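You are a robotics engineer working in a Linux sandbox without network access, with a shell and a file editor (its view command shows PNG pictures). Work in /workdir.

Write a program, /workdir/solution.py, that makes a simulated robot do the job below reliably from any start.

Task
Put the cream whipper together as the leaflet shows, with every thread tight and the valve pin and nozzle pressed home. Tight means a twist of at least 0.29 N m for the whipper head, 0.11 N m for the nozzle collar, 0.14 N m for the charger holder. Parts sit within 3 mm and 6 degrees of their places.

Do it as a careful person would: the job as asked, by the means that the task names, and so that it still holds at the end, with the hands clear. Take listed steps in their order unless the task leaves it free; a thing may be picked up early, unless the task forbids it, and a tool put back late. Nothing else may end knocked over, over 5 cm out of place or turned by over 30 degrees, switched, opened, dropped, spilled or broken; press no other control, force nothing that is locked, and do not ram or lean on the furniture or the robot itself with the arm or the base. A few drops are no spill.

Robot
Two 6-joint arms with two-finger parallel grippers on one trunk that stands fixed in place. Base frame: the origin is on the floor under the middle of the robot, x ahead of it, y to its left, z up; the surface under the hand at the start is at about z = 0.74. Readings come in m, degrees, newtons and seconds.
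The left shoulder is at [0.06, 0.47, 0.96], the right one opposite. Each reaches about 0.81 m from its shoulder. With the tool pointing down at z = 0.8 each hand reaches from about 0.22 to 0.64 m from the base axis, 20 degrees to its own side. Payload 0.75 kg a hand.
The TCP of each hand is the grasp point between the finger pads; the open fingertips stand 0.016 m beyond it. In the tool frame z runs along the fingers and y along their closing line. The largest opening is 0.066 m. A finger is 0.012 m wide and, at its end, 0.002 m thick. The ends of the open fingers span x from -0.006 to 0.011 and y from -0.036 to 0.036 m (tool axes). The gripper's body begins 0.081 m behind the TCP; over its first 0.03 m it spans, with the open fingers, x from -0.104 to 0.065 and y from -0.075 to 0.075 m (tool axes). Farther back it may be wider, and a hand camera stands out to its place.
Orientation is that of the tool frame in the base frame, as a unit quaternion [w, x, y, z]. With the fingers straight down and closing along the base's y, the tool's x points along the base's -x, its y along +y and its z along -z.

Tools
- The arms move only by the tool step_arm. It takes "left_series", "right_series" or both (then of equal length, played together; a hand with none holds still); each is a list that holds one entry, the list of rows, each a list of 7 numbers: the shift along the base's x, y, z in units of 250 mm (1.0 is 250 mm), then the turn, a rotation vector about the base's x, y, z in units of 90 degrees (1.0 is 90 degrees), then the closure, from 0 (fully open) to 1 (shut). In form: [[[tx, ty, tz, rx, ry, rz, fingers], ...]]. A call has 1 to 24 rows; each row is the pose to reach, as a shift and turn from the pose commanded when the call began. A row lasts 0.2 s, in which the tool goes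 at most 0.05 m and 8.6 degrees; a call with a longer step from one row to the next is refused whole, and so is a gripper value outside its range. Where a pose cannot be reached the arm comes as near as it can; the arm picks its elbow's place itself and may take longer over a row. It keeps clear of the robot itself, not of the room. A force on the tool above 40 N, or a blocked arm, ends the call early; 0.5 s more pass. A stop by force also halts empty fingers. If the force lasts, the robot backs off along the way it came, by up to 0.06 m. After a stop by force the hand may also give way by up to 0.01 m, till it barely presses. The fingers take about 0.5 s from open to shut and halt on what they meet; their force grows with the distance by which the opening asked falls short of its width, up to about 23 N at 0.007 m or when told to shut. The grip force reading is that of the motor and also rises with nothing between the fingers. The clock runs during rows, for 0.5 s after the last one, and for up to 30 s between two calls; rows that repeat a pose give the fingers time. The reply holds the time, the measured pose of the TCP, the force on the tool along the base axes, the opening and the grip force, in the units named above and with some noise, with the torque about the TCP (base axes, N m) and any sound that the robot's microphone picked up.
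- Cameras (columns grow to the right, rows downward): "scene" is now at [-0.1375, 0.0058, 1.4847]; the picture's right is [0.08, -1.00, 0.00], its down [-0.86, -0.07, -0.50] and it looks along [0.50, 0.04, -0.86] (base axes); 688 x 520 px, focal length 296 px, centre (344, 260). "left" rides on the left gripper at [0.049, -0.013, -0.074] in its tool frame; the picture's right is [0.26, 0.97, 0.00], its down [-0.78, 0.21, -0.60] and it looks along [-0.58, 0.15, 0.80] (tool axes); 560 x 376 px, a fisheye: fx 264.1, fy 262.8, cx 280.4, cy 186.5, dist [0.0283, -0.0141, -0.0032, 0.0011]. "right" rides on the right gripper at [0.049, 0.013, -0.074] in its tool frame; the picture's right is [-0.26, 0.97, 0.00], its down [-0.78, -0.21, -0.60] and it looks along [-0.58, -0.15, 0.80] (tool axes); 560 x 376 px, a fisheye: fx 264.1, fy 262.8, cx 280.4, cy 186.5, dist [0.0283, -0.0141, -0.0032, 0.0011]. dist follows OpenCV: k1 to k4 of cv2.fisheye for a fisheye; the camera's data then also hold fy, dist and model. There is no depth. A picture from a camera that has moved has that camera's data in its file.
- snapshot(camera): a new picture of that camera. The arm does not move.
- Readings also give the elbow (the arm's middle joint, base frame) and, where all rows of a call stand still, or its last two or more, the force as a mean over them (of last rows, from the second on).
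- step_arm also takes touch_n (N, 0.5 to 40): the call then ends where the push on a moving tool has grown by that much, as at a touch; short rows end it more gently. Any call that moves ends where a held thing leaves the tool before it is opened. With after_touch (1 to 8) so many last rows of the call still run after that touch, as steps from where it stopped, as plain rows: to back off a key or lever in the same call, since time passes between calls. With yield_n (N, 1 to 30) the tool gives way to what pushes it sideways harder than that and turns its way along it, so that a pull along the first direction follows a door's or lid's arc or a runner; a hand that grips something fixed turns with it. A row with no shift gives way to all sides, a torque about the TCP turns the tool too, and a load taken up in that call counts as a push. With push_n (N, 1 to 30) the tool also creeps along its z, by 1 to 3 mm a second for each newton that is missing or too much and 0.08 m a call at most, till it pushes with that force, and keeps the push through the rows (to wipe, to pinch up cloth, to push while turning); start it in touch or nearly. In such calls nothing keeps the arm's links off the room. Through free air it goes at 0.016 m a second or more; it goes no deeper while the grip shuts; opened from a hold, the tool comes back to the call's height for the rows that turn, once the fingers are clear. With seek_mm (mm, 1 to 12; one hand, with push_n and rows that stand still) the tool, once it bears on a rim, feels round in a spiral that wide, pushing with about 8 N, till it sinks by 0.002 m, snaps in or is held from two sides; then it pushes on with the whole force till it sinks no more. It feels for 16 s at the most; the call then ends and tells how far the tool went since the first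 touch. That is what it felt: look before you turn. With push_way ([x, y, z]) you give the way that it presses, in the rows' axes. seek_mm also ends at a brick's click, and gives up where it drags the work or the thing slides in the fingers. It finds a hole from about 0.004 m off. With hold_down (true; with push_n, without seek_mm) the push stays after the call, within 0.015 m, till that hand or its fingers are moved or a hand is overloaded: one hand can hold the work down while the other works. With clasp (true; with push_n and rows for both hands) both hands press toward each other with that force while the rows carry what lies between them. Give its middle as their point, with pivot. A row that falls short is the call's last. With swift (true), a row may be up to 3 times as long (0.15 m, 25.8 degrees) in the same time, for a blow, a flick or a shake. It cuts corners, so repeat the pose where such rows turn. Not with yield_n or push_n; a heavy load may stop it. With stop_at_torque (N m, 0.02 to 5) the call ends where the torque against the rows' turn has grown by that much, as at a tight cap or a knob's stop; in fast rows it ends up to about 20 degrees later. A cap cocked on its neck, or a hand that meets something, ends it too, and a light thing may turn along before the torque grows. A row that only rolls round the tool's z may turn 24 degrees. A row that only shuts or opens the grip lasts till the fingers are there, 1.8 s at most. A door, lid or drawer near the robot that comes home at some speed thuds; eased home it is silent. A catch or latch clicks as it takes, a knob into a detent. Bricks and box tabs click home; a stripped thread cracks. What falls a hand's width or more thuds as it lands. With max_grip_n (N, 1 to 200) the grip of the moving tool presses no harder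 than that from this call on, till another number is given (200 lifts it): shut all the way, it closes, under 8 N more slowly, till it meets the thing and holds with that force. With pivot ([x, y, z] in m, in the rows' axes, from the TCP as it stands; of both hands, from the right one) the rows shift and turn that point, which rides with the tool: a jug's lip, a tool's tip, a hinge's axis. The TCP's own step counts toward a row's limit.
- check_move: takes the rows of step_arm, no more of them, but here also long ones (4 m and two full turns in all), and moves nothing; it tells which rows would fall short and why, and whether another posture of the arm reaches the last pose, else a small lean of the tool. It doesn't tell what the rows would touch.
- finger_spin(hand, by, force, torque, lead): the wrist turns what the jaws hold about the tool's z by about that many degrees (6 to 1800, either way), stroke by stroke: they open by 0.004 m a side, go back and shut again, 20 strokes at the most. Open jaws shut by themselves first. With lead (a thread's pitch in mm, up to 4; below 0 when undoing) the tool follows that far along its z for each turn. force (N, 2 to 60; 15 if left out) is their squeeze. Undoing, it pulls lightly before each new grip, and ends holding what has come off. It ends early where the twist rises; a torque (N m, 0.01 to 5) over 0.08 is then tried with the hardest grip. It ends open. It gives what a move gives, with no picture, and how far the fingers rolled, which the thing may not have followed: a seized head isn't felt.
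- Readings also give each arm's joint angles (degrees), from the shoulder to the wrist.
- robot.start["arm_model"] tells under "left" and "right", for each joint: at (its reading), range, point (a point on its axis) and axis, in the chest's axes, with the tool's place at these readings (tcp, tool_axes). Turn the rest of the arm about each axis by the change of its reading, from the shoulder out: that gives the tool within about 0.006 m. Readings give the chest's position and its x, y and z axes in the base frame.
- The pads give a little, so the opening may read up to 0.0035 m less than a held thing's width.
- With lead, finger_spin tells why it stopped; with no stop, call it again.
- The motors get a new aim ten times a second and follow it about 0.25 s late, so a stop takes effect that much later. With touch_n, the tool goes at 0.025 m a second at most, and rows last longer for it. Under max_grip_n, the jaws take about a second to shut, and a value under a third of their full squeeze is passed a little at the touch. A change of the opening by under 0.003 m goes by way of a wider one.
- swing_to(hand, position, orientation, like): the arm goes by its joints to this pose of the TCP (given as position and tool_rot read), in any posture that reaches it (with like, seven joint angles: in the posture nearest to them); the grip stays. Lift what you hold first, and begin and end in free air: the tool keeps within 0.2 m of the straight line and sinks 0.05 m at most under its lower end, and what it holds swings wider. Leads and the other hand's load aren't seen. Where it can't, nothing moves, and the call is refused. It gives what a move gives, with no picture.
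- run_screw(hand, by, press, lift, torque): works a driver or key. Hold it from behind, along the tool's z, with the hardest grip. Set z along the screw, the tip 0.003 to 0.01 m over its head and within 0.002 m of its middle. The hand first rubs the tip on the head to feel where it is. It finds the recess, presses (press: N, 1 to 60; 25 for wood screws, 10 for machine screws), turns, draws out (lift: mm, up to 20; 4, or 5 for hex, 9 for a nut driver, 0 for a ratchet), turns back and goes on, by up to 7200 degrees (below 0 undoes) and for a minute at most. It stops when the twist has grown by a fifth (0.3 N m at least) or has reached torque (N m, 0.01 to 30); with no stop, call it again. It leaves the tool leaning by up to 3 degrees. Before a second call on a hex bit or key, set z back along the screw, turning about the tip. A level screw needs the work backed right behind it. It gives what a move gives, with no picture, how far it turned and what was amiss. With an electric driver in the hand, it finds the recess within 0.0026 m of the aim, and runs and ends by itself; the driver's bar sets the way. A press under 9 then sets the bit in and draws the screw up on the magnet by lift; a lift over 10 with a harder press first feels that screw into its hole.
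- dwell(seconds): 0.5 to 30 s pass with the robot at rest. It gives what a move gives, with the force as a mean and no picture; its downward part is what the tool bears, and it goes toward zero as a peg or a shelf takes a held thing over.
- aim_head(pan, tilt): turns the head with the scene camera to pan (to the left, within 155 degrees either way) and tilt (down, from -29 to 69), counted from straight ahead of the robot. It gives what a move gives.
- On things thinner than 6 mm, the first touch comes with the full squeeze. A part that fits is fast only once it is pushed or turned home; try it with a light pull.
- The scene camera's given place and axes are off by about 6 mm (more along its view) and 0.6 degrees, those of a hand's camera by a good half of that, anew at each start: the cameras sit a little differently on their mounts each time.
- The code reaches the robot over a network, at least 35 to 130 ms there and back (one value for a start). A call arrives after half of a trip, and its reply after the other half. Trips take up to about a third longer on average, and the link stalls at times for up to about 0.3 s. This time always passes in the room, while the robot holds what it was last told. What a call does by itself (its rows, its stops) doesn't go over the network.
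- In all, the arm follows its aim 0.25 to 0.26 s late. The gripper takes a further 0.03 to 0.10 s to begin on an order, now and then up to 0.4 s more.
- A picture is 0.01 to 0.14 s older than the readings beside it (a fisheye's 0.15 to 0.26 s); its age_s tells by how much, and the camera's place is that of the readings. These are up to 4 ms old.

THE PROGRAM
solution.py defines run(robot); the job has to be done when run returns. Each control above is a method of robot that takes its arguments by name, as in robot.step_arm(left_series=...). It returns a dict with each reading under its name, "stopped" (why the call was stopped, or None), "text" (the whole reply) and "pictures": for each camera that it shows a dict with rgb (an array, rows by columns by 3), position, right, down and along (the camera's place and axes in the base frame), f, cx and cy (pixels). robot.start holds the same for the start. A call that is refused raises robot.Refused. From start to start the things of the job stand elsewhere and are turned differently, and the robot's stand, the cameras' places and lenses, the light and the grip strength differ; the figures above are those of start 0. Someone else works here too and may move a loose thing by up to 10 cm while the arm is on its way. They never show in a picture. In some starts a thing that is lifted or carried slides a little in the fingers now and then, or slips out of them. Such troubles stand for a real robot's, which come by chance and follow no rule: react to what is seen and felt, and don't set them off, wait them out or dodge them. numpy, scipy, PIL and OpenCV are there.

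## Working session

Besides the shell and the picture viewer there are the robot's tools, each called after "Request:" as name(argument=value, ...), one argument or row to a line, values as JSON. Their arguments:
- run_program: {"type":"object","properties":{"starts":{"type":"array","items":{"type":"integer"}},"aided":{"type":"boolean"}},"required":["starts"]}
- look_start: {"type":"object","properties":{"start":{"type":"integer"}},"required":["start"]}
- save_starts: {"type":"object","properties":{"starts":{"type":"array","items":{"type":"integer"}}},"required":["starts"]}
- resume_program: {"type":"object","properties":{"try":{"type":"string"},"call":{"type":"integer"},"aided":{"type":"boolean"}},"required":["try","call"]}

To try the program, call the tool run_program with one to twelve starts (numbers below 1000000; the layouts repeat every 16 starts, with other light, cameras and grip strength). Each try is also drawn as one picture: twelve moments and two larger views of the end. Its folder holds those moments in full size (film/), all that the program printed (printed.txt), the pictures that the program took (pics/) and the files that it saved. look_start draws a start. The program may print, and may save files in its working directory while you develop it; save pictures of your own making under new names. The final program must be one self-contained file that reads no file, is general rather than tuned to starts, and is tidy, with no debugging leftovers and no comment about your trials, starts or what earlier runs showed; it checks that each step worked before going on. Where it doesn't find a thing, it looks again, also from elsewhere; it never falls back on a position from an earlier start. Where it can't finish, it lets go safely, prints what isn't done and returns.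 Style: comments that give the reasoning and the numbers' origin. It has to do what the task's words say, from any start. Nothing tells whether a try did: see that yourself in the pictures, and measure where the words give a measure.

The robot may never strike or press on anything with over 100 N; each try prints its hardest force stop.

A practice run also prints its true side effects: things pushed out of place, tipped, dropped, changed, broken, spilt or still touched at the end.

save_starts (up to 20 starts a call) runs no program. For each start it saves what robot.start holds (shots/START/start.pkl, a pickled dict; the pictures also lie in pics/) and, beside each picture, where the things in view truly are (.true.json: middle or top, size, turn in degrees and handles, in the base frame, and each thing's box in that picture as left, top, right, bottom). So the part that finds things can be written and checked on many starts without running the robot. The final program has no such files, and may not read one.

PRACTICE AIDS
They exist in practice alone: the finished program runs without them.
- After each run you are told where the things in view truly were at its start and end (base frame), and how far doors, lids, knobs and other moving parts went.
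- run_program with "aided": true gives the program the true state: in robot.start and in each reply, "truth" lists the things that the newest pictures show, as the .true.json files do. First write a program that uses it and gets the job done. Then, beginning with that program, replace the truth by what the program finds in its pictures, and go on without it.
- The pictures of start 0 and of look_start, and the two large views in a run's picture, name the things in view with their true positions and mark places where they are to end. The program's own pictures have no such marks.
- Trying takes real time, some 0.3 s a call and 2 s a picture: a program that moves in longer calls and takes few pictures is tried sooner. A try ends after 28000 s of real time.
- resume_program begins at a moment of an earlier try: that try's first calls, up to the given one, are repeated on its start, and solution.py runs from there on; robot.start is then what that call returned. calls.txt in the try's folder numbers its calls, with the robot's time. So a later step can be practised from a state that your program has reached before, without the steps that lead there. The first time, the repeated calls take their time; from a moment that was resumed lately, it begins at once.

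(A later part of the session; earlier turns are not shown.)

```bash
cd /workdir; cat dev/src/70_job*
```

```text
# ---------------------------------------------------------------------------------------------
# The job.
# ---------------------------------------------------------------------------------------------

class Seat:
    """Where a part goes, in mm in the frame of the part that bears it.

    On its way down the part's foot passes the `rims`, comes to `rest`, and is pressed or
    screwed `home`. A thread has the `twist` (N m) that the task asks for.
    """

    def __init__(self, base, aside, rims, rest, home, twist=None):
        self.base, self.aside, self.twist = base, aside * MM, twist
        self.rims, self.rest, self.home = np.array(rims) * MM, rest * MM, home * MM


SEATS = {  # in the leaflet's order
    "gasket": Seat("bottle", 0, [151.3], 130, 130),
    "sieve": Seat("bottle", 0, [151.3], 128, 128),
    "head": Seat("bottle", 0, [159.5], 144, 138, twist=0.29),
    "pin": Seat("head", OUTLET, [41.7], 39, 34),
    "collar": Seat("head", OUTLET, [56, 41.7], 38, 33, twist=0.11),
    "nozzle": Seat("collar", 0, [38.5], 32, 28),
    "holder": Seat("head", INLET, [44.4], 39, 33, twist=0.14),
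}
# A hand's camera sees a strip 0.16 m deep and 0.6 m wide: how far from the front edge, and its y.
STRIPS = {"left": [(0.08, 0.25), (0.28, 0.25)],
          "right": [(0.08, -0.15), (0.22, -0.15), (0.22, -0.4), (0.08, -0.4)]}
ROLL = 165 * DEG  # the wrist rolls 175 degrees either way
TILTS = (0, np.pi / 2, np.pi)  # upright, lying and upside down
ATTEMPTS = 6


class Job:
    """The right hand assembles. The left one hands it far parts, and holds the bottle."""

    def __init__(self, robot):
        self.link = Link(robot)
        self.world = World(self.link)
        self.left, self.right = (Hand(self.world, hand) for hand in HANDS)
        self.hands = self.right, self.left
        self.front = None  # the x of the table's front edge
        self.done = []

    # -- looking round ----------------------------------------------------------------------------

    def views(self):
        """Pictures of the whole table: the scene camera's, then some from each hand."""
        world = self.world
        self.left.park()
        self.right.park()
        self.link.call("aim_head", pan=0, tilt=55)
        scene = Picture("scene", self.link.call("snapshot", camera="scene")["pictures"]["scene"])
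        world.prepare(scene)
        if self.front is None:
            finder = Finder(world, [scene])
            world.put("tray", "table", finder.tray(), spread(0, 2, 5, 0))
            world.fit(scene, "tray")
            world.stand("leaflet", finder.leaflet(), 8)
            self.front = finder.front()
        world.loosen("tray", spread(0, 1, 3, 0))
        taken = []
        for hand in (self.left, self.right):
            tray = world.pose("tray")[:3, 3]
            # Three rolls over the tray show the joints' offsets; the others cover the table.
            aims = [(tray, yaw) for yaw in (0, 80, -80)] + [
                (np.r_[self.front + ahead, y, tray[2]], 0) for ahead, y in STRIPS[hand.hand]]
            for point, yaw in aims:
                point = point + world.random.uniform(-0.02, 0.02, 3) * [1, 1, 0]
                try:
                    hand.gaze(point, 0.3, (yaw + np.arange(-20, 21, 10)) * DEG, SHAPES)
                except Trouble:
                    continue
                picture = hand.snapshot()
                world.fit(picture, "tray")
                taken.append((picture, inverse(world.pose("tray")) @ picture.pose))
            hand.park()
        world.aim(scene)
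        for picture, from_tray in taken:
            picture.pose = world.pose("tray") @ from_tray
        return [scene] + [picture for picture, _ in taken]

    def survey(self):
        """Finds the bottle and every part that is not on it, however it stands or lies."""
        world = self.world
        stack = world.riders("bottle") or ["bottle"]
        loose = [name for name in PARTS[1:] if name not in stack]
        last = {name: world.local(name) for name in set(PARTS) - world.missed
                if world.parent.get(name) == "table"}
        world.missed.clear()
        for name in loose:
            world.parent.pop(name, None)
        if "bottle" in world.parent:
            world.stand("bottle", world.pose("bottle"), 4)
        world.unseen = SHAPES["bottle"].height + 0.04 * ("head" in stack) + 0.06 * ("collar" in stack)
        try:
            finder = Finder(world, self.views())
        finally:
            world.unseen = 0
        finder.identify(["bottle"] + loose, ((self.front + 0.035, self.front + 0.47), (-0.6, 0.5)), last)

    # -- making room ------------------------------------------------------------------------------

    def loose(self):
        """The parts, other than the bottle, that are on the table or the tray."""
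        return [name for name in PARTS[1:] if self.world.parent[name] == "table"]

    def place(self, name):
        return self.world.pose(name)[:3, 3]

    def free_spots(self, name):
        """Spots on the table or the tray with room for this part, and how much room."""
        world, radius = self.world, SHAPES[name].radius
        spots = sheet((self.front + 0.035 + radius, self.front + 0.3), (-0.55, 0.3), (0, 0), 0.01)
        spots[:, 2] = world.ground(spots)
        spots = carry(world.pose("table"), spots)
        room = Room(world, "left", world.riders(name)).distances(spots + 5 * MM * UP) - radius
        return spots[room > 0.012], room[room > 0.012]

    def bottle_costs(self, spots):
        """How ill these spots suit the work; from 9 on they don't do at all.

        The right hand reaches the holder's top up to 0.5 m from its shoulder, the level left
        one the bottle up to 0.725 m from its own. A hand needs 0.12 m beside the bottle.
        """
        crowd = sum(np.maximum(0.12 - apart(spots, self.place(name)), 0) for name in self.loose())
        right, left = (apart(spots, hand.chain.shoulder) for hand in self.hands)
        beyond = np.maximum(right - 0.5, left - 0.725)
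        return (4 * crowd + np.maximum(0.68 - left, 0) + 0.3 * (self.world.ground(spots) > 0)
                + 15 * np.maximum(beyond + 0.012, 0) + 9 * (beyond > 0))

    def spots(self, name, shun="bottle"):
        """Where to move a part, best first: to where the right hand works from straight above.

        Failing that, an upright part must at least get nearer, and any other just room to turn.
        """
        spots, room = self.free_spots(name)
        moved = apart(spots, self.place(name))
        if name == "bottle":
            costs = self.bottle_costs(spots) + 0.3 * moved
        else:
            reach, now = (apart(at, self.right.chain.shoulder) for at in (spots, self.place(name)))
            near = np.minimum(apart(spots, self.place("bottle")), apart(spots, self.place(shun)))
            costs = (moved - 4 * np.minimum(room, 0.04) + 3 * np.maximum(0.125 - near, 0)
                     + np.maximum(reach - 0.5, 0) + reach * (reach > 0.555))
            useless = (moved < 0.03) | (reach > max(0.555, now - 0.05))
            costs += 9 * ((reach < 0.28) | (near < 0.09) | useless)
        fallen = self.world.pose(name)[2, 2] < 0.9
        return spots[[k for k in np.argsort(costs) if costs[k] < 9 or fallen]]

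    @staticmethod
    def reached(hand, spots, count=40):
        """The first few of these spots that are near the arm and lie 3 cm from each other."""
        spots, kept = spots[apart(spots, hand.chain.shoulder) < 0.68], []
        while len(spots) and len(kept) < count:
            kept.append(spots[0])
            spots = spots[apart(spots, spots[0]) > 0.029]
        return kept

    def resting(self, hand, grip, tool, spot, tilt):
        """The best pose at this spot, `tilt` from upright, for a part held with `tool`, or None."""
        R = max((rot_exp(way * tilt * unit(tool[:3, 1] * [1, 1, 0])) for way in (1, -1)),
                key=lambda R: -(R @ tool[:3, 2])[2])
        poses = [SHAPES[grip.name].resting(spot, rot_z(heading) @ R) for heading in ROUND]
        if tilt:  # a hand that leans 45 degrees one way, then the other, turns it a quarter further
            leans = np.array([-1, 1]) * (tilt - np.pi / 4)
            poses = [P for P in poses if any(
                taker.plan(grip, leans, P=P) for taker in {hand, self.right})]
        return hand.placing(grip, tool, poses, 0.03)

    def set_down(self, hand, spots, tilts):
        for tilt, spot in product(tilts, spots):
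            P = self.resting(hand, hand.held, hand.in_hand(), spot, tilt)
            if P is not None:
                return hand.put_down(P)
        raise Trouble(f"the {hand.held.name} cannot be set down as it is held")

    def relocate(self, name, spots):
        """Moves a part to one of these spots, as near to upright as can be. False if it can't."""
        world = self.world
        grip = CAPPED if name == world.parent["head"] else GRIPS[name]
        P = world.pose(name)
        for tilt, hand in product(TILTS[:1 + (P[2, 2] < 0.9) + (P[2, 2] < -0.5)], self.hands):
            ways = [hand.plan(grip, [lean]) for lean in ROUND if abs(abs(lean) - tilt) < 50 * DEG]
            tools = [(way, hand.grip_pose(grip, *way)[0]) for way in ways if way]
            reached = self.reached(hand, spots)
            # Leaning the hand by 15 degrees counts as much as eight places down the list.
            tries = [(k + 30 * np.arccos(min(1, -T[2, 2])), way, inverse(P) @ T, spot)
                     for way, T in tools for k, spot in enumerate(reached)]
            for _, way, tool, spot in sorted(tries, key=lambda attempt: attempt[0]):
                if self.resting(hand, grip, tool, spot, tilt) is not None:
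                    (self.left if hand is self.right else self.right).park()
                    if hand.take(grip, way):
                        hand.lift()
                        self.set_down(hand, [spot] + reached, [tilt])
                    hand.park()
                    return True
        return False

    def shift(self, name, spots):
        """Moves a part toward these spots, or else one of the neighbours that hem it in."""
        near = sorted((apart(self.place(other), self.place(name)), other) for other in self.loose())
        if not (self.relocate(name, spots) or any(self.relocate(other, self.spots(other, name))
                                                  for far, other in near if 0 < far < 0.13)):
            raise Trouble(f"neither hand can move the {name}")

    def arrange(self, name):
        """Has the bottle stand where both hands reach it, with a way in for the left one."""
        for _ in range(8):
            foot, spots = self.place("bottle"), self.spots("bottle")
            # A bare bottle is moved for a clear gain, one with its head on only out of need.
            gain = self.bottle_costs(foot) - min(self.bottle_costs(spots), default=9)
            if self.world.pose("bottle")[2, 2] < 0.9:
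                self.shift("bottle", spots)
            elif gain > (0.15 if "head" in self.loose() else 9.1) and self.relocate("bottle", spots):
                continue
            elif not SEATS[name].twist or self.left.way_in(foot, [name]) is not None:
                return
            else:
                # The left hand's body passes 44 mm over the table, so only taller parts matter.
                tall = [part for part in ("holder", "head", "collar", "sieve", "nozzle")
                        if part in self.loose() and part != name]
                part = next((part for k, part in enumerate(tall) if self.left.way_in(
                    foot, [name] + tall[:k + 1]) is not None), "bottle")
                spots = self.spots(part)
                self.shift(part, spots[apart(spots, foot) > 0.02] if part == "bottle"
                           else spots[spots[:, 1] < foot[1]])
        raise Trouble("there is no room to work in")

    def fetch(self, name):
        """Gets a part into the right hand. One with a thread must lie on the wrist's axis."""
        leans = np.array([0] if SEATS[name].twist else [0, 15, -15]) * DEG
        for _ in range(10):
            way = self.world.pose(name)[2, 2] > 0.9 and self.right.plan(GRIPS[name], leans)
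            if not way:
                self.shift(name, self.spots(name))
            elif self.right.take(GRIPS[name], way):
                return self.right.lift()
        raise Trouble(f"the right hand cannot get at the {name}")

    # -- assembling -------------------------------------------------------------------------------

    def target(self, name, height):
        seat = SEATS[name]
        return pose(carry(self.world.pose(seat.base), [seat.aside, 0, height]))

    def height(self, name):
        return (inverse(self.world.pose(SEATS[name].base)) @ self.world.pose(name))[2, 3]

    def wound(self, T):
        """How much of the right wrist's clockwise roll is used up in this pose."""
        q = self.right.joints(T, 0)
        return 0 if q is None else q[5] + ROLL

    def insert(self, name):
        """Takes the held part down over or into its seat, and again if it catches on a rim."""
        hand, seat = self.right, SEATS[name]
        top = self.target(name, seat.rims[0])
        P = hand.placing(hand.held, hand.in_hand(), [top @ pose(R=rot_z(yaw)) for yaw in ROUND], 0.03,
                         lambda P, T: self.wound(T) if seat.twist else 0)
        if P is None:
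            raise Trouble(f"the right hand cannot bring the {name} to its seat")
        hand.bring(P, 0.03)
        hand.look(name, seat.base)
        for _ in range(5):
            hand.settle(hand.tool_for(self.target(name, seat.rims[0] + 0.01)), 1.5 * MM)
            hand.look(name, seat.base)
            if seat.twist and not hand.centred():
                raise Trouble(f"the {name} has slid off the wrist's axis")
            if all(self.passes(name, rim) for rim in seat.rims):
                hand.lower(self.target(name, seat.rest))
                hand.feel()
                hand.look(name)
                if self.height(name) < seat.rest + max(2.5 * MM, (seat.rims[-1] - seat.rest) / 5):
                    return self.attach(name)
        raise Trouble(f"the {name} does not go into its seat")

    def passes(self, name, rim):
        """Takes the held part through a rim. One that catches there swivels in the fingers."""
        hand = self.right
        before = hand.in_hand()
        hand.dip(self.target(name, rim), 4 * MM, 4 * MM)
        hand.look(name, SEATS[name].base)
        return before[2, :3] @ hand.in_hand()[2, :3] > np.cos(4 * DEG)

    def attach(self, name):
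        """From now on the part rides on its seat's axis."""
        world, seat = self.world, SEATS[name]
        local = inverse(world.pose(seat.base)) @ world.pose(name)
        world.put(name, seat.base, pose([seat.aside, 0, local[2, 3]], rot_z(yaw_of(local))),
                  spread(0.3, 3, 0.3, 2))

    def sink(self, name, depth):
        """Notes that a part on its seat may have gone down by about this much."""
        world, seat = self.world, SEATS[name]
        local = world.local(name)
        world.put(name, seat.base, shifted(local, -UP * min(depth, local[2, 3] - seat.home)),
                  spread(0.3, 3, 0.3, 2))

    def press(self, name):
        """Presses harder step by step till the catch is heard; that takes 10 to 16 N."""
        self.link.heard = ""
        for push in (8, 13, 18, 22, 26):
            if "snap" not in self.link.heard:
                self.right.drive.bear(push, 2)
        self.sink(name, SEATS[name].rest - SEATS[name].home)

    def stroke(self, name, push, limit):
        """Turns the held part clockwise as far as the wrist goes. True if it has met resistance."""
        drive, world = self.right.drive, self.world
        drive.bear(push, 2)
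        start, stop = drive.q[5], None
        while not stop and drive.q[5] < ROLL - 25 * DEG:
            stop = drive.roll(min(90 * DEG, ROLL - 20 * DEG - drive.q[5]), 4 * DEG, stop_at_torque=limit)
        turned = drive.q[5] - start
        world.base[name] = world.base[name] @ pose(R=rot_z(-turned))
        self.sink(name, 1.7 * MM * turned / (2 * np.pi))
        if stop and "torque grew" not in stop:
            self.right.check(stop)
        return bool(stop)

    def tighten(self, name):
        """Turns on in small steps. True once the twist is safely over what the task asks.

        The reading holds the wrist's friction, 0.03 N m and up to a third of the load.
        """
        drive, asked = self.right.drive, SEATS[name].twist
        twists = [0, 0]
        while np.mean(twists[-3:]) < 1.6 * asked + 0.03 and drive.q[5] < ROLL + 5 * DEG and len(twists) < 25:
            self.right.check(drive.roll(1.5 * DEG, 0.5 * DEG))
            twists.append(drive.twist)
        drive.roll(-drive.twist / 0.15 * DEG, DEG)  # the wrist gives 1 degree for 0.15 N m
        return np.convolve(twists, np.ones(3) / 3).max() > 1.3 * asked + 0.03

    def regrip(self, name):
        """Winds the wrist back for another stroke."""
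        if SHAPES[name].bulges:  # the fingers have to pass over the head's lever
            self.right.let_go()
            self.retake(name)
        else:
            self.right.rewind(-ROLL)

    def retake(self, name):
        """Grips a part that is on its seat, with the wrist wound back."""
        hand, grip = self.right, GRIPS[name]
        for _ in range(3):
            way = hand.plan(grip, [0], self.wound)
            if way and hand.take(grip, way):
                return
        raise Trouble(f"the right hand cannot get at the {name}")

    def screw(self, name):
        """One stroke starts the thread, with a push that keeps the bottle from turning along."""
        limit = 0.7 * SEATS[name].twist
        if not self.left.held:
            self.stroke(name, 12, limit)
            self.right.drive.bear(10, 2)
            self.left.hold()
        for _ in range(10):  # the longest thread takes five strokes
            self.regrip(name)
            if self.stroke(name, 6, limit) and self.tighten(name):
                self.right.drive.bear(10, 2)
                return self.left.withdraw()
        raise Trouble(f"the {name} does not get tight")

    def mount(self, name):
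        """Does one step of the leaflet, or what is left of it, and checks it in a picture."""
        world, hand, seat = self.world, self.right, SEATS[name]
        if world.parent[name] == seat.base:
            self.retake(name)
        else:
            self.arrange(name)
            self.fetch(name)
            self.insert(name)
        if seat.twist:
            self.screw(name)
        elif seat.home < seat.rest:
            self.press(name)
        hand.let_go()
        hand.examine(name)
        if abs(self.height(name) - seat.home) > 2.5 * MM:
            raise Trouble(f"the {name} is not home")

    # -- the whole --------------------------------------------------------------------------------

    def free_hands(self):
        """Sets down what is being carried, and takes the hands away from everything else.

        The left one goes first, so that the right one still steadies the bottle.
        """
        for hand in (self.left, self.right):
            if hand.carries() and hand.drive.width > hand.held.width / 2:
                name = hand.held.name
                with suppress(Trouble):  # it may be as high as the arm goes
                    hand.line(shifted(hand.pose(), 0.03 * UP))
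                free = self.free_spots(name)[0]
                free = free[np.argsort(apart(free, self.place(name)))]
                self.set_down(hand, self.reached(hand, self.spots(name), 20) + self.reached(hand, free), TILTS)
            hand.withdraw()

    def do(self):
        """Each step gets several attempts, with a fresh look round after each that fails."""
        fresh = False
        for name in SEATS:
            for attempt in range(ATTEMPTS):
                try:
                    if attempt:
                        self.free_hands()
                    if attempt or not fresh:
                        self.survey()
                        fresh = True
                    self.mount(name)
                    self.done.append(name)
                    break
                except Trouble as why:
                    print(f"{name}: {why}")
            else:
                return


def run(robot):
    job = Job(robot)
    job.do()
    missing = [name for name in SEATS if name not in job.done]
    for _ in range(ATTEMPTS):
        try:
            job.free_hands()
            break
        except Trouble as why:
            print(why)
    print("Not done: " + ", ".join(missing) if missing else "The cream whipper is assembled.")
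```

```bash
cd /workdir; cat dev/dry.py; cat dev/dbg.py
```

```text
# kinematics-only dry run of the planning on saved layouts
exec(open('/workdir/dev/dbg.py').read())
import json,traceback
EV=[]; DK=[]
def _follow(s,path,*a,**k):
    s.q=np.array(path[-1]); EV.append(('m',s.hand,np.array(path)))
    for q in np.array(path)[::2]:
        _,j,T=s.chain.frames(q); P=np.vstack([carry(T,SKIN),T[:3,3],j[3]-[.02,0,.02]]); DK.append((P[:,::2]-DECK).max(1).min())
Drive.follow=_follow
def _swing(s,q): s.q=np.array(q)
Drive.swing=_swing
Drive.bear=lambda s,*a:None
def _roll(s,a,*b,**k): s.q=s.q+np.eye(6)[5]*a
Drive.roll=_roll
def _grip(s,o,**k): s.width=max(o,.001)
Drive.grip=_grip
def _feel(s): s.drive.width=s.held.width
Hand.feel=_feel; Hand.look=lambda s,*a,**k:None; Hand.examine=lambda s,n:True
def _stroke(s,n,*a):
    s.right.drive.q[5]=145*DEG; s.world.base[n]=s.world.base[n]@pose(R=rot_z(s.world.random.uniform(0,6.28))); s.sink(n,.002); return s.height(n)<SEATS[n].home+1e-4
Job.stroke=_stroke; Job.tighten=lambda s,n:True; Job.survey=lambda s:None
def _press(s,n): s.sink(n,1)
Job.press=_press
OUT=[]
_rel=Job.relocate
def rel(s,n,sp): 
    r=_rel(s,n,sp); r and OUT.append(n[:3]+('I' if s.world.pose(n)[2,2]<-.9 else 'L' if s.world.pose(n)[2,2]<.9 else '')); return r
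Job.relocate=rel
def truth(k): return pickle.load(open('/workdir/dev/truth.pkl','rb'))[k]
def setup(k,seed=0):
    st=pickle.load(open('/workdir/shots/%d/start.pkl'%k,'rb')); J=Job(types.SimpleNamespace(start=st)); W=J.world; T=truth(k); rng=np.random.default_rng(seed*100+k)
    for h in HANDS: W.x[W.slot[h+' joints']]=rng.normal(size=6)*[1,1,1,2.5,2,3]*DEG*(seed>0)
    W.put('tray','table',tpose('tray',T['tray'])@pose([0,0,-tpose('tray',T['tray'])[2,3]]),spread())
    for n in ('leaflet',)+PARTS:
        t=T[n]
        P=tpose(n,t) if t['tilt']<45 or n=='leaflet' else SHAPES[n].resting(np.r_[t['centre'][:2],0],rot_z(t['yaw']*DEG-np.pi/2)@rot_y(np.pi/2))
        W.stand(n,P,0)
    J.front=[.249,.227,.271,.217,.221,.25,.259,.25,.26,.236,.25,.267,.243,.25,.226,.223][k]
    return J,rng
def scatter(J,rng,n,R,near=None,far=.1):
    W=J.world
    for _ in range(2000):
        c=(near if near is not None else W.pose(n)[:3,3])*[1,1,0]+np.r_[rng.uniform(-far,far,2),0]
        P=SHAPES[n].resting(c+UP*W.ground(c),R)
        pts=carry(W.pose('table')@P,SHAPES[n].hull); 
        if c[0]>J.front+.04 and Room(W,'left',W.riders(n)).distances(np.vstack([pts,pts.mean(0)])).min()>.008: W.stand(n,P,0); return
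def go(J,hook=None):
    OUT.clear(); DK.clear(); t0=time.time(); J.left.park(); J.right.park()
    try:
        for n in SEATS:
            if hook: hook(n)
            J.mount(n)
            if n=='gasket': OUT.append(str(J.world.pose('bottle')[:2,3].round(2)))
        J.free_hands(); r='ok'
    except Trouble as e: r='FAIL %s %s bot %s: %s @ %s'%(n,J.world.pose(n)[:3,3].round(3),J.world.pose('bottle')[:2,3].round(3),e,' '.join(f.name for f in traceback.extract_tb(e.__traceback__)[1:]))
    return '%s | %s | %.0fs deck %.0f'%(r,' '.join(OUT),time.time()-t0,min(DK)*1000)
if __name__=='__main__':
    mode,seed=sys.argv[1],int(sys.argv[2])
    for k in map(int,sys.argv[3:]):
        J,rng=setup(k,seed); tag=''; hook=None
        if mode=='move':
            for n in rng.choice(PARTS,2): scatter(J,rng,n,J.world.pose(n)[:3,:3])
        if mode=='bottle':
            who=PARTS[1+(k+seed)%7]; tag=who
            def hook(n):
                if n==who: scatter(J,rng,'bottle',J.world.pose('bottle')[:3,:3],far=.07)
        if mode=='drop':
            who=PARTS[(k+seed)%8]; R=[np.eye(3)] [0] if who=='gasket' else TUMBLED[0] if who=='head' or (who=='sieve' and rng.random()<.5) else TUMBLED[rng.integers(1,25)]; tag=who
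            def hook(n):
                if n==who or (who=='bottle' and n=='gasket'): scatter(J,rng,who,R,J.world.pose('bottle')[:3,3],.16)
        print(k,tag,go(J,hook),flush=True)
# offline: Job with the state of a run just before snapshot call n (1-based count as in notes)
exec(open('/workdir/dev/sv.py').read().replace("exec(open('/workdir/dev/rp.py').read())","exec(open('/workdir/dev/rp.py').read().replace('[1-4]*','[1-7]*'))"))
def at(run,n,D=None):
    D=D or load('/workdir/runs/'+run); J=Job(types.SimpleNamespace(start=D['start'])); L=D['log']
    k=n-1
    while L[k]['world'] is None: k-=1
    e=L[k]; restore(J.world,e['world'])
    for h,d in J.link.drives.items():
        for f in L[:k+1][::-1]:
            if 'left_position' in f['r']: d.read(f['r']); break
        d.closure=e['closure'][h]; d.aim=e['aim'][h]
    S=D['extra'].get('surveys'); J.front=S[0]['front'] if S else None
    c=e['a']['camera']; p=Picture(c,e['r']['pictures'][c]); p.rgb=e['r']['pictures'][c]['rgb']; J.world.prepare(p)
    return D,J,J.world,p
def calls(D,a,b,h='right'):
    for k in range(a-1,b):
        e=D['log'][k]; r=e['r']
        if e['tool']=='snapshot': print(k+1,'snap',e['a']['camera']); continue
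        s=e['a'].get(h+'_series')
        print(k+1,e['tool'][:5],len(s[0]) if s else '-',(np.array(r[h+'_position'])*1000).round(1),(e['q'][h]/DEG).round(2),'a-q',((e['aim'][h]-e['q'][h])/DEG).round(2),'F',r[h+'_ft_force'],'w',r[h+'_gripper_width'],r.get('stopped') or '')
```

```bash
cd /workdir/dev; export OMP_NUM_THREADS=1 OPENBLAS_NUM_THREADS=1; cat b4.py; python3 b4.py 028 2>&1 | cut -c1-420 | head -30; cat b5.py; cat b1.py; ls ../runs | tail -14
```

```text
import pickle,sys,re,glob,collections
for d in sorted(glob.glob('/workdir/runs/%s_start*'%sys.argv[1])):
    try: D=pickle.load(open(d+'/log.pkl','rb'))
    except Exception as e: print(d,e); continue
    out=collections.OrderedDict()
    for k,e in enumerate(D['log']):
        for l in e['r'].get('text','').split('\n'):
            if re.match(r'(time_s|left_|right_|chest|head pan|(left|right) joints allow|truth|picture|heard|stopped in row \d+ \(right hand\): the torque)',l) or not l.strip(): continue
            key=re.sub(r'[-\d.]+','#',l)[:110]; out.setdefault(key,[]).append((k+1,l))
    print(d.split('/')[-1])
    for key,v in out.items():
        if e['tool']=='snapshot' and 0: continue
        print('   ',len(v),[k for k,_ in v[:12]],v[0][1][:150] if len(v)>1 else v[0][1][:200])
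028_start48
    183 [4, 6, 8, 10, 12, 14, 17, 19, 21, 23, 25, 27] taken
028_start49
    114 [4, 6, 8, 10, 12, 14, 17, 19, 21, 23, 25, 27] taken
028_start50
    81 [4, 6, 8, 10, 12, 14, 17, 19, 21, 23, 25, 27] taken
    1 [41] stopped in row 11 (right hand): the held thing left the tool; the commanded pose is now the measured one
028_start51
    115 [4, 6, 8, 10, 12, 14, 17, 19, 21, 23, 25, 27] taken
028_start52
    122 [4, 6, 8, 10, 12, 14, 17, 19, 22, 24, 26, 28] taken
028_start53
    178 [4, 6, 8, 10, 12, 14, 17, 19, 21, 23, 25, 27] taken
    17 [536, 537, 538, 541, 542, 543, 544, 545, 546, 551, 552, 553] the right forearm leant on something, up to 6 N
028_start54
    149 [4, 6, 8, 10, 12, 14, 17, 19, 21, 23, 25, 27] taken
028_start55
    167 [4, 6, 8, 10, 12, 14, 17, 19, 21, 23, 25, 27] taken
028_start56
    203 [4, 6, 8, 10, 12, 14, 17, 19, 21, 23, 25, 27] taken
028_start57
    138 [4, 6, 8, 10, 12, 14, 17, 19, 21, 23, 25, 27] taken
028_start58
    161 [4, 6, 8, 10, 12, 14, 17, 19, 21, 23, 25, 27] taken
028_start59
    148 [4, 6, 8, 10, 12, 14, 17, 19, 22, 24, 26, 28] taken
# run:call:name ... -> crops with the fitted outline, hits green / misses red
exec(open('/workdir/dev/dbg.py').read().replace('def at(','def at(') )
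ims=[]; DD={}
for a in sys.argv[1:]:
    s,n,name=a.split(':'); run='028_start'+s if '_' not in s else s; n=int(n)
    if run not in DD: DD={run:load('/workdir/runs/'+run)}
    _,J,W,p=at(run,n,DD[run])
    for o in W.things():
        if o!=name and o!='leaflet': W.fit(p,o)
    W.loosen(W.lowest(name),spread(0,0,3,0)); FITS=0.2; sh=W.fit(p,name); FITS=.55
    C=carry(W.pose(name),SHAPES[name].middle); half=max(SHAPES[name].height,2*SHAPES[name].radius)*.75
    pts,_=W.outline(p,name); pts=carry(W.pose(name),pts); uv=p.pixels(pts); ok=p.shows(uv,p.clear); tint=p.at(p.tints[SHAPES[name].colour],uv)
    im=virt(p,C,half,260,gam=.7); cv2.putText(im,'%s sh%.2f tint%.2f'%(a,sh,tint[ok].mean()),(3,14),0,.45,(255,255,0),1); ims.append(im)
    rgb=p.rgb; 
    if SHAPES[name].colour: p.rgb=np.where(p.colours[SHAPES[name].colour][...,None],rgb//2+np.uint8([100,0,100]),rgb)
    ims.append(virt(p,C,half,260,pts[ok],gam=.7))
save('a.png',grid(ims,6))
exec(open('/workdir/dev/dbg.py').read())
run=sys.argv[1]; name=sys.argv[2]; half=float(sys.argv[3])*MM; D=load('/workdir/runs/'+run); ims=[]
for n in map(int,sys.argv[4:]):
    _,J,W,p=at(run,n,D)
    C=carry(W.pose(name),SHAPES[name].middle)
    if half>0:
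        im=virt(p,C,half,260,gam=.8); cv2.putText(im,'%d d%d'%(n,1000*np.linalg.norm(C-p.pose[:3,3])),(3,14),0,.5,(255,255,0),1); ims.append(im)
    else:
        im=draw(W,p,None,1); cv2.putText(im,'%d'%n,(3,14),0,.5,(255,255,0),1); ims.append(im)
save('a.png',grid(ims,5 if half>0 else 3))
026_start2
027_start1
028_start48
028_start49
028_start50
028_start51
028_start52
028_start53
028_start54
028_start55
028_start56
028_start57
028_start58
028_start59
```

```bash
cd /workdir/runs; for s in 53 55 56; do echo "== $s"; grep -E "TROUBLE|STOP|DONE|=====|relocat|choose" 028_start$s/notes.txt | cut -c1-170 | head -60; done
```

```text
== 53
30 28s 2m ===== gasket
30 28s 2m relocate bottle
32 30s 3m   choose True [0.91] bottle est[ 441 -114  816] t0 true[ 438 -112  816] t0 y180
51 33s 3m   choose True [0.91] bottle est[289 -40 817] t0 true[286 -40 816] t0 y-167
52 33s 4m relocated True bottle est[289 -40 817] t0 true[286 -40 816] t0 y-167
52 33s 4m relocate gasket
54 34s 4m   choose True [0.8] gasket est[375 208 750] t0 true[370 210 748] t0 y-90
72 37s 4m   choose True [0.81] gasket est[375  50 749] t0 true[371  52 748] t0 y0
73 37s 4m relocated True gasket est[375  50 749] t0 true[371  52 748] t0 y0
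76 44s 5m   choose True [0.76] gasket est[375  50 749] t0 true[371  52 748] t0 y0
105 49s 6m DONE gasket h 129.7 gasket est[289 -42 875] t0 true[286 -41 874] t0 y0 | bottle est[289 -41 817] t0 true[286 -40 816] t0 y-167
105 49s 6m ===== sieve
105 49s 6m relocate sieve
108 52s 6m   choose True [0.94 0.38] sieve est[299 308 758] t0 true[294 310 756] t0 y-98
128 55s 7m   choose True [0.93 0.42] sieve est[281  90 757] t0 true[277  92 756] t0 y-99
129 55s 7m relocated True sieve est[281  90 757] t0 true[277  92 756] t0 y-99
131 57s 7m   choose True [0.96 0.45] sieve est[281  89 757] t0 true[277  92 756] t0 y-99
158 61s 8m DONE sieve h 128.1 sieve est[290 -43 885] t0 true[287 -39 884] t0 y-102 | bottle est[289 -43 816] t0 true[286 -40 816] t0 y-168
158 61s 8m ===== head
158 62s 8m relocate head
160 68s 9m   choose False [0.75 0.61 0.61] head est[449  72 767] t0 y15 true[444  79 766] t0 y16
160 79s 9m   choose True [0.75 0.61 0.61] head est[449  72 767] t0 y15 true[444  79 766] t0 y16
180 86s 10m   choose True [0.78 0.61 0.61] head est[417 -79 763] t0 y28 true[413 -73 762] t0 y30
181 86s 10m relocated True head est[417 -79 763] t0 y28 true[413 -73 762] t0 y30
183 91s 10m   choose True [0.86 0.66 0.66] head est[417 -80 763] t0 y28 true[413 -73 762] t0 y30
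234 104s 14m   choose True [0.78 0.75 0.52] head est[290 -42 907] t0 y-147 true[289 -42 905] t0 y-147
254 110s 18m   choose True [0.74 0.58 0.54] head est[290 -44 906] t0 y-44 true[289 -39 903] t0 y-44
274 115s 21m   choose True [0.79 0.77 0.62] head est[290 -44 904] t0 y14 true[286 -38 902] t0 y15
317 121s 26m   choose True [0.79 0.68 0.67] head est[290 -43 903] t0 y140 true[285 -43 900] t0 y141
317 121s 26m DONE head h 138.9 head est[290 -43 903] t0 y140 true[285 -43 900] t0 y141 | bottle est[290 -43 817] t0 true[287 -41 816] t0 y-174
317 121s 26m ===== pin
319 121s 27m   choose True [0.86 0.85] pin est[ 451 -186  753] t175 true[ 451 -180  751] t0 y107
319 121s 27m relocate pin
321 122s 27m   choose True [0.8  0.77] pin est[ 452 -184  753] t0 true[ 451 -180  751] t0 y107
322 123s 27m relocated True pin est[ 452 -184  753] t0 true[ 451 -180  751] t0 y107
324 123s 27m   choose True [0.81 0.77] pin est[ 452 -184  755] t172 true[ 451 -180  751] t0 y107
324 123s 27m relocate pin
326 125s 27m   choose True [0.78 0.77] pin est[ 451 -184  754] t176 true[ 451 -180  751] t0 y107
350 128s 28m   choose True [0.81 0.67] pin est[ 404 -208  748] t86 true[ 401 -203  746] t90 y-118
352 128s 28m relocated True pin est[ 404 -208  748] t86 true[ 401 -203  746] t90 y-118
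352 128s 28m relocate pin
354 129s 28m   choose True [0.85 0.51] pin est[ 401 -207  746] t87 true[ 401 -203  746] t90 y-118
381 130s 29m   choose True [0.82 0.56] pin est[ 423 -189  752] t0 true[ 423 -185  751] t0 y104
383 131s 29m relocated True pin est[ 423 -189  752] t0 true[ 423 -185  751] t0 y104
385 132s 29m   choose True [0.78 0.75] pin est[ 423 -190  752] t0 true[ 423 -185  751] t0 y104
413 136s 30m DONE pin h 33.1 pin est[300 -53 924] t0 true[298 -50 923] t0 y119 | bottle est[289 -44 817] t0 true[287 -41 816] t0 y-174
413 136s 30m ===== collar
415 139s 30m   choose True [0.93] collar est[ 347 -152  760] t0 true[ 346 -149  760] t0 y161
526 149s 41m DONE collar h 32.8 collar est[300 -56 931] t0 true[297 -54 930] t0 y-14 | bottle est[290 -47 817] t0 true[287 -44 816] t0 y-176
526 149s 41m ===== nozzle
526 149s 41m relocate nozzle
528 150s 41m   choose True [0.97 0.61] nozzle est[482   3 760] t0 true[479   9 759] t0 y71
554 151s 42m TROUBLE the fingers do not get round the nozzle @ mount fetch shift relocate take
588 159s 44m ===== nozzle
588 160s 44m relocate nozzle
590 161s 44m   choose True [0.83 0.62] nozzle est[483   2 759] t0 true[479   8 759] t0 y74
603 162s 44m TROUBLE the nozzle is not in the grip @ fetch shift relocate take shut feel
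637 169s 45m ===== nozzle
637 169s 45m relocate nozzle
639 170s 45m   choose True [0.92 0.57] nozzle est[483   3 759] t0 true[479   9 759] t0 y72
== 55
30 28s 3m ===== gasket
30 28s 3m relocate bottle
32 29s 3m   choose True [0.93] bottle est[ 324 -137  819] t0 true[ 316 -140  816] t0 y-7
49 31s 4m   choose True [0.91] bottle est[ 322 -180  819] t0 true[ 314 -183  816] t0 y-10
50 31s 4m relocated True bottle est[ 322 -180  819] t0 true[ 314 -183  816] t0 y-10
50 32s 4m relocate gasket
52 34s 4m   choose False [0.07] gasket est[295 282 748] t0 true[256 320 744] t0 y23
52 37s 4m   choose False [0.12 0.12 0.1 ] gasket est[295 282 748] t0 true[256 320 744] t0 y23
52 37s 4m TROUBLE the gasket is not where it was @ mount fetch shift relocate take examine
86 45s 6m ===== gasket
86 45s 6m relocate gasket
89 47s 6m   choose False [0.7] gasket est[259 321 748] t0 true[256 320 744] t0 y23
89 50s 6m   choose True [0.75 0.72 0.69] gasket est[260 321 748] t176 true[256 320 744] t0 y23
91 51s 6m relocated True gasket est[260 321 748] t176 true[256 320 744] t0 y23
91 51s 6m relocate gasket
93 55s 6m   choose True [0.75] gasket est[261 321 748] t176 true[256 320 744] t0 y23
112 59s 7m   choose True [0.79] gasket est[385  12 775] t87 true[379   6 774] t90 y177
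113 59s 7m relocated True gasket est[385  12 775] t87 true[379   6 774] t90 y177
113 59s 7m relocate gasket
115 65s 8m   choose True [0.87] gasket est[385  11 777] t90 true[379   6 774] t90 y177
137 68s 8m   choose True [0.88] gasket est[328  10 777] t90 true[322   6 774] t90 y-165
138 69s 8m relocated True gasket est[328  10 777] t90 true[322   6 774] t90 y-165
138 69s 8m relocate gasket
140 70s 9m   choose True [0.82] gasket est[328   9 776] t90 true[322   6 774] t90 y-165
160 73s 9m   choose True [0.88] gasket est[ 448 -207  746] t0 true[ 441 -211  744] t180 y-77
161 73s 10m relocated True gasket est[ 448 -207  746] t0 true[ 441 -211  744] t180 y-77
163 73s 10m   choose True [0.81] gasket est[ 447 -207  746] t0 true[ 441 -211  744] t180 y-77
191 78s 11m DONE gasket h 130.5 gasket est[ 320 -180  876] t0 true[ 314 -183  874] t180 y-61 | bottle est[ 320 -180  818] t0 true[ 314 -183  816] t0 y-10
191 78s 11m ===== sieve
191 78s 11m relocate sieve
193 79s 11m   choose True [0.99 0.52] sieve est[311 120 762] t0 true[308 116 760] t0 y172
217 81s 12m   choose True [1.  0.6] sieve est[333  11 762] t0 true[328   8 760] t0 y-173
218 82s 12m relocated True sieve est[333  11 762] t0 true[328   8 760] t0 y-173
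220 83s 12m   choose True [0.98 0.47] sieve est[334  11 762] t0 true[328   8 760] t0 y-173
260 88s 13m DONE sieve h 127.7 sieve est[ 320 -179  885] t0 true[ 314 -182  884] t0 y170 | bottle est[ 320 -180  818] t0 true[ 314 -183  816] t0 y-10
260 88s 13m ===== head
262 94s 14m   choose True [0.82 0.68 0.67] head est[ 440 -111  764] t0 y-43 true[ 436 -113  762] t0 y-43
312 104s 17m   choose True [0.79 0.77 0.58] head est[ 321 -179  906] t0 y173 true[ 314 -184  905] t0 y173
334 110s 20m   choose True [0.78 0.7  0.69] head est[ 320 -180  906] t0 y-50 true[ 317 -180  904] t0 y-51
353 115s 24m   choose True [0.86 0.81 0.78] head est[ 320 -180  905] t0 y8 true[ 314 -179  902] t0 y8
372 120s 27m   choose True [0.8  0.74 0.7 ] head est[ 320 -180  903] t0 y130 true[ 312 -184  901] t0 y130
404 126s 30m   choose True [0.82 0.8  0.73] head est[ 320 -179  903] t0 y93 true[ 311 -182  900] t0 y94
404 126s 30m DONE head h 138.4 head est[ 320 -179  903] t0 y93 true[ 311 -182  900] t0 y94 | bottle est[ 320 -179  818] t0 true[ 314 -182  816] t0 y-32
404 126s 30m ===== pin
406 127s 30m   choose False [0.67 0.61] pin est[302 -60 753] t0 true[297 -63 751] t0 y145
406 129s 30m   choose True [0.69 0.67 0.63] pin est[303 -59 753] t176 true[297 -63 751] t0 y145
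406 129s 30m relocate pin
408 136s 31m   choose False [0.67 0.66] pin est[303 -59 753] t176 true[297 -63 751] t0 y145
408 139s 31m   choose True [0.8  0.69 0.68] pin est[300 -60 754] t176 true[297 -63 751] t0 y145
415 139s 31m TROUBLE the pin is not in the grip @ fetch shift relocate take shut feel
450 147s 33m ===== pin
450 147s 33m relocate pin
452 153s 33m   choose False [0.61 0.55] pin est[306 -60 753] t176 true[299 -65 751] t0 y147
452 155s 33m   choose True [0.64 0.61 0.59] pin est[306 -62 753] t0 true[299 -65 751] t0 y147
453 155s 33m relocated True pin est[306 -62 753] t0 true[299 -65 751] t0 y147
455 157s 33m   choose False [0.65 0.62] pin est[305 -62 753] t0 true[299 -65 751] t0 y147
455 159s 33m   choose True [0.75 0.69 0.69] pin est[309 -64 753] t174 true[299 -65 751] t0 y147
455 159s 33m relocate pin
455 161s 33m relocated False pin est[309 -64 753] t174 true[299 -65 751] t0 y147
455 161s 33m relocate nozzle
== 56
30 29s 3m ===== gasket
30 29s 3m relocate bottle
32 32s 3m   choose True [0.94] bottle est[ 367 -201  815] t0 true[ 363 -199  816] t0 y92
52 34s 4m   choose True [0.92] bottle est[ 335 -189  816] t0 true[ 331 -188  816] t0 y91
53 34s 4m relocated True bottle est[ 335 -189  816] t0 true[ 331 -188  816] t0 y91
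53 34s 4m relocate gasket
55 36s 4m   choose False [0.32] gasket est[523 264 744] t0 true[578 281 744] t0 y-134
55 40s 4m   choose False [0.47 0.41 0.38] gasket est[523 264 744] t0 true[578 281 744] t0 y-134
55 40s 4m TROUBLE the gasket is not where it was @ mount fetch shift relocate take examine
89 48s 6m ===== gasket
89 49s 6m relocate gasket
91 50s 6m   choose False [0.75] gasket est[583 279 744] t0 true[578 281 744] t0 y-134
91 54s 6m   choose True [0.81 0.74 0.74] gasket est[582 279 744] t179 true[578 281 744] t0 y-134
92 54s 6m relocated True gasket est[582 279 744] t179 true[578 281 744] t0 y-134
92 54s 6m relocate gasket
95 55s 6m   choose False [0.73] gasket est[582 278 745] t179 true[578 281 744] t0 y-134
95 59s 7m   choose True [0.76 0.76 0.72] gasket est[582 279 746] t177 true[578 281 744] t0 y-134
117 63s 8m   choose True [0.86] gasket est[ 429 -100  771] t88 true[427 -97 770] t90 y17
118 63s 8m relocated True gasket est[ 429 -100  771] t88 true[427 -97 770] t90 y17
118 63s 8m relocate gasket
120 65s 8m   choose True [0.84] gasket est[ 430 -101  772] t90 true[427 -97 770] t90 y17
142 68s 9m   choose True [0.84] gasket est[ 442 -132  745] t0 true[ 439 -129  750] t179 y31
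143 69s 9m relocated True gasket est[ 442 -132  745] t0 true[ 439 -129  750] t179 y31
145 70s 9m   choose True [0.78] gasket est[ 441 -132  745] t0 true[ 439 -129  750] t179 y31
175 75s 10m DONE gasket h 130.6 gasket est[ 334 -190  875] t0 true[ 332 -188  874] t180 y31 | bottle est[ 334 -190  817] t0 true[ 331 -188  816] t0 y91
175 75s 10m ===== sieve
175 75s 10m relocate sieve
178 78s 10m   choose True [0.98 0.44] sieve est[348 263 757] t0 true[342 265 756] t0 y106
199 80s 11m   choose True [0.97 0.51] sieve est[327  10 757] t0 true[323  12 756] t0 y89
200 81s 11m relocated True sieve est[327  10 757] t0 true[323  12 756] t0 y89
202 82s 11m   choose True [0.97 0.45] sieve est[326  10 756] t0 true[323  12 756] t0 y89
228 87s 13m DONE sieve h 127.9 sieve est[ 333 -190  884] t0 true[ 332 -187  884] t0 y76 | bottle est[ 333 -190  817] t0 true[ 331 -188  816] t0 y91
228 87s 13m ===== head
228 87s 13m relocate head
230 93s 13m   choose True [0.8  0.64 0.62] head est[515 -15 767] t0 y-61 true[515 -10 766] t0 y-62
254 101s 14m   choose False [0.72 0.59 0.56] head est[ 441 -129  763] t0 y179 true[ 439 -127  762] t0 y180
254 111s 14m   choose True [0.72 0.63 0.56] head est[ 442 -128  763] t0 y179 true[ 439 -127  762] t0 y180
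255 112s 14m relocated True head est[ 442 -128  763] t0 y179 true[ 439 -127  762] t0 y180
257 118s 15m   choose True [0.76 0.64 0.61] head est[ 441 -127  763] t0 y-179 true[ 439 -127  762] t0 y180
311 130s 18m   choose True [0.79 0.79 0.74] head est[ 332 -193  906] t0 y25 true[ 330 -187  905] t0 y26
330 135s 21m   choose True [0.74 0.66 0.62] head est[ 331 -192  905] t0 y130 true[ 328 -192  903] t0 y131
349 140s 24m   choose True [0.76 0.76 0.56] head est[ 331 -193  903] t0 y-171 true[ 330 -193  902] t0 y-171
392 146s 29m   choose True [0.77 0.75 0.63] head est[ 329 -193  901] t0 y-39 true[ 330 -188  900] t0 y-39
392 146s 29m DONE head h 138.2 head est[ 329 -193  901] t0 y-39 true[ 330 -188  900] t0 y-39 | bottle est[ 330 -192  816] t0 true[ 328 -191  816] t0 y85
392 146s 29m ===== pin
394 147s 29m   choose False [0.74 0.69] pin est[ 358 -115  751] t0 true[ 356 -112  751] t0 y-158
394 149s 29m   choose True [0.81 0.77 0.75] pin est[ 360 -125  748] t82 true[ 356 -112  751] t0 y-158
394 149s 29m relocate pin
397 150s 29m   choose False [0.53 0.37] pin est[ 360 -125  748] t82 true[ 356 -112  751] t0 y-158
397 151s 29m   choose True [0.8  0.79 0.55] pin est[ 359 -115  752] t0 true[ 356 -112  751] t0 y-158
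398 152s 29m relocated True pin est[ 359 -115  752] t0 true[ 356 -112  751] t0 y-158
400 154s 30m   choose True [0.79 0.76] pin est[ 358 -115  752] t0 true[ 356 -112  751] t0 y-158
408 155s 30m   choose True [0.82 0.74 0.74] pin est[ 358 -112  774] t18 true[ 355 -113  775] t0 y-159
410 155s 30m TROUBLE the head is not where it was @ mount insert look
415 157s 30m   choose True [0.83 0.7  0.57] pin est[306 -70 777] t12 true[305 -69 778] t18 y-130
424 157s 30m   choose False [0.75 0.75] pin est[308 -70 752] t0 true[306 -72 751] t0 y-128
424 159s 30m   choose True [0.82 0.78 0.73] pin est[307 -73 751] t175 true[306 -72 751] t0 y-128
456 168s 32m ===== pin
456 168s 32m relocate pin
458 179s 32m   choose True [0.82 0.79] pin est[309 -74 752] t0 true[306 -72 751] t0 y-128
```

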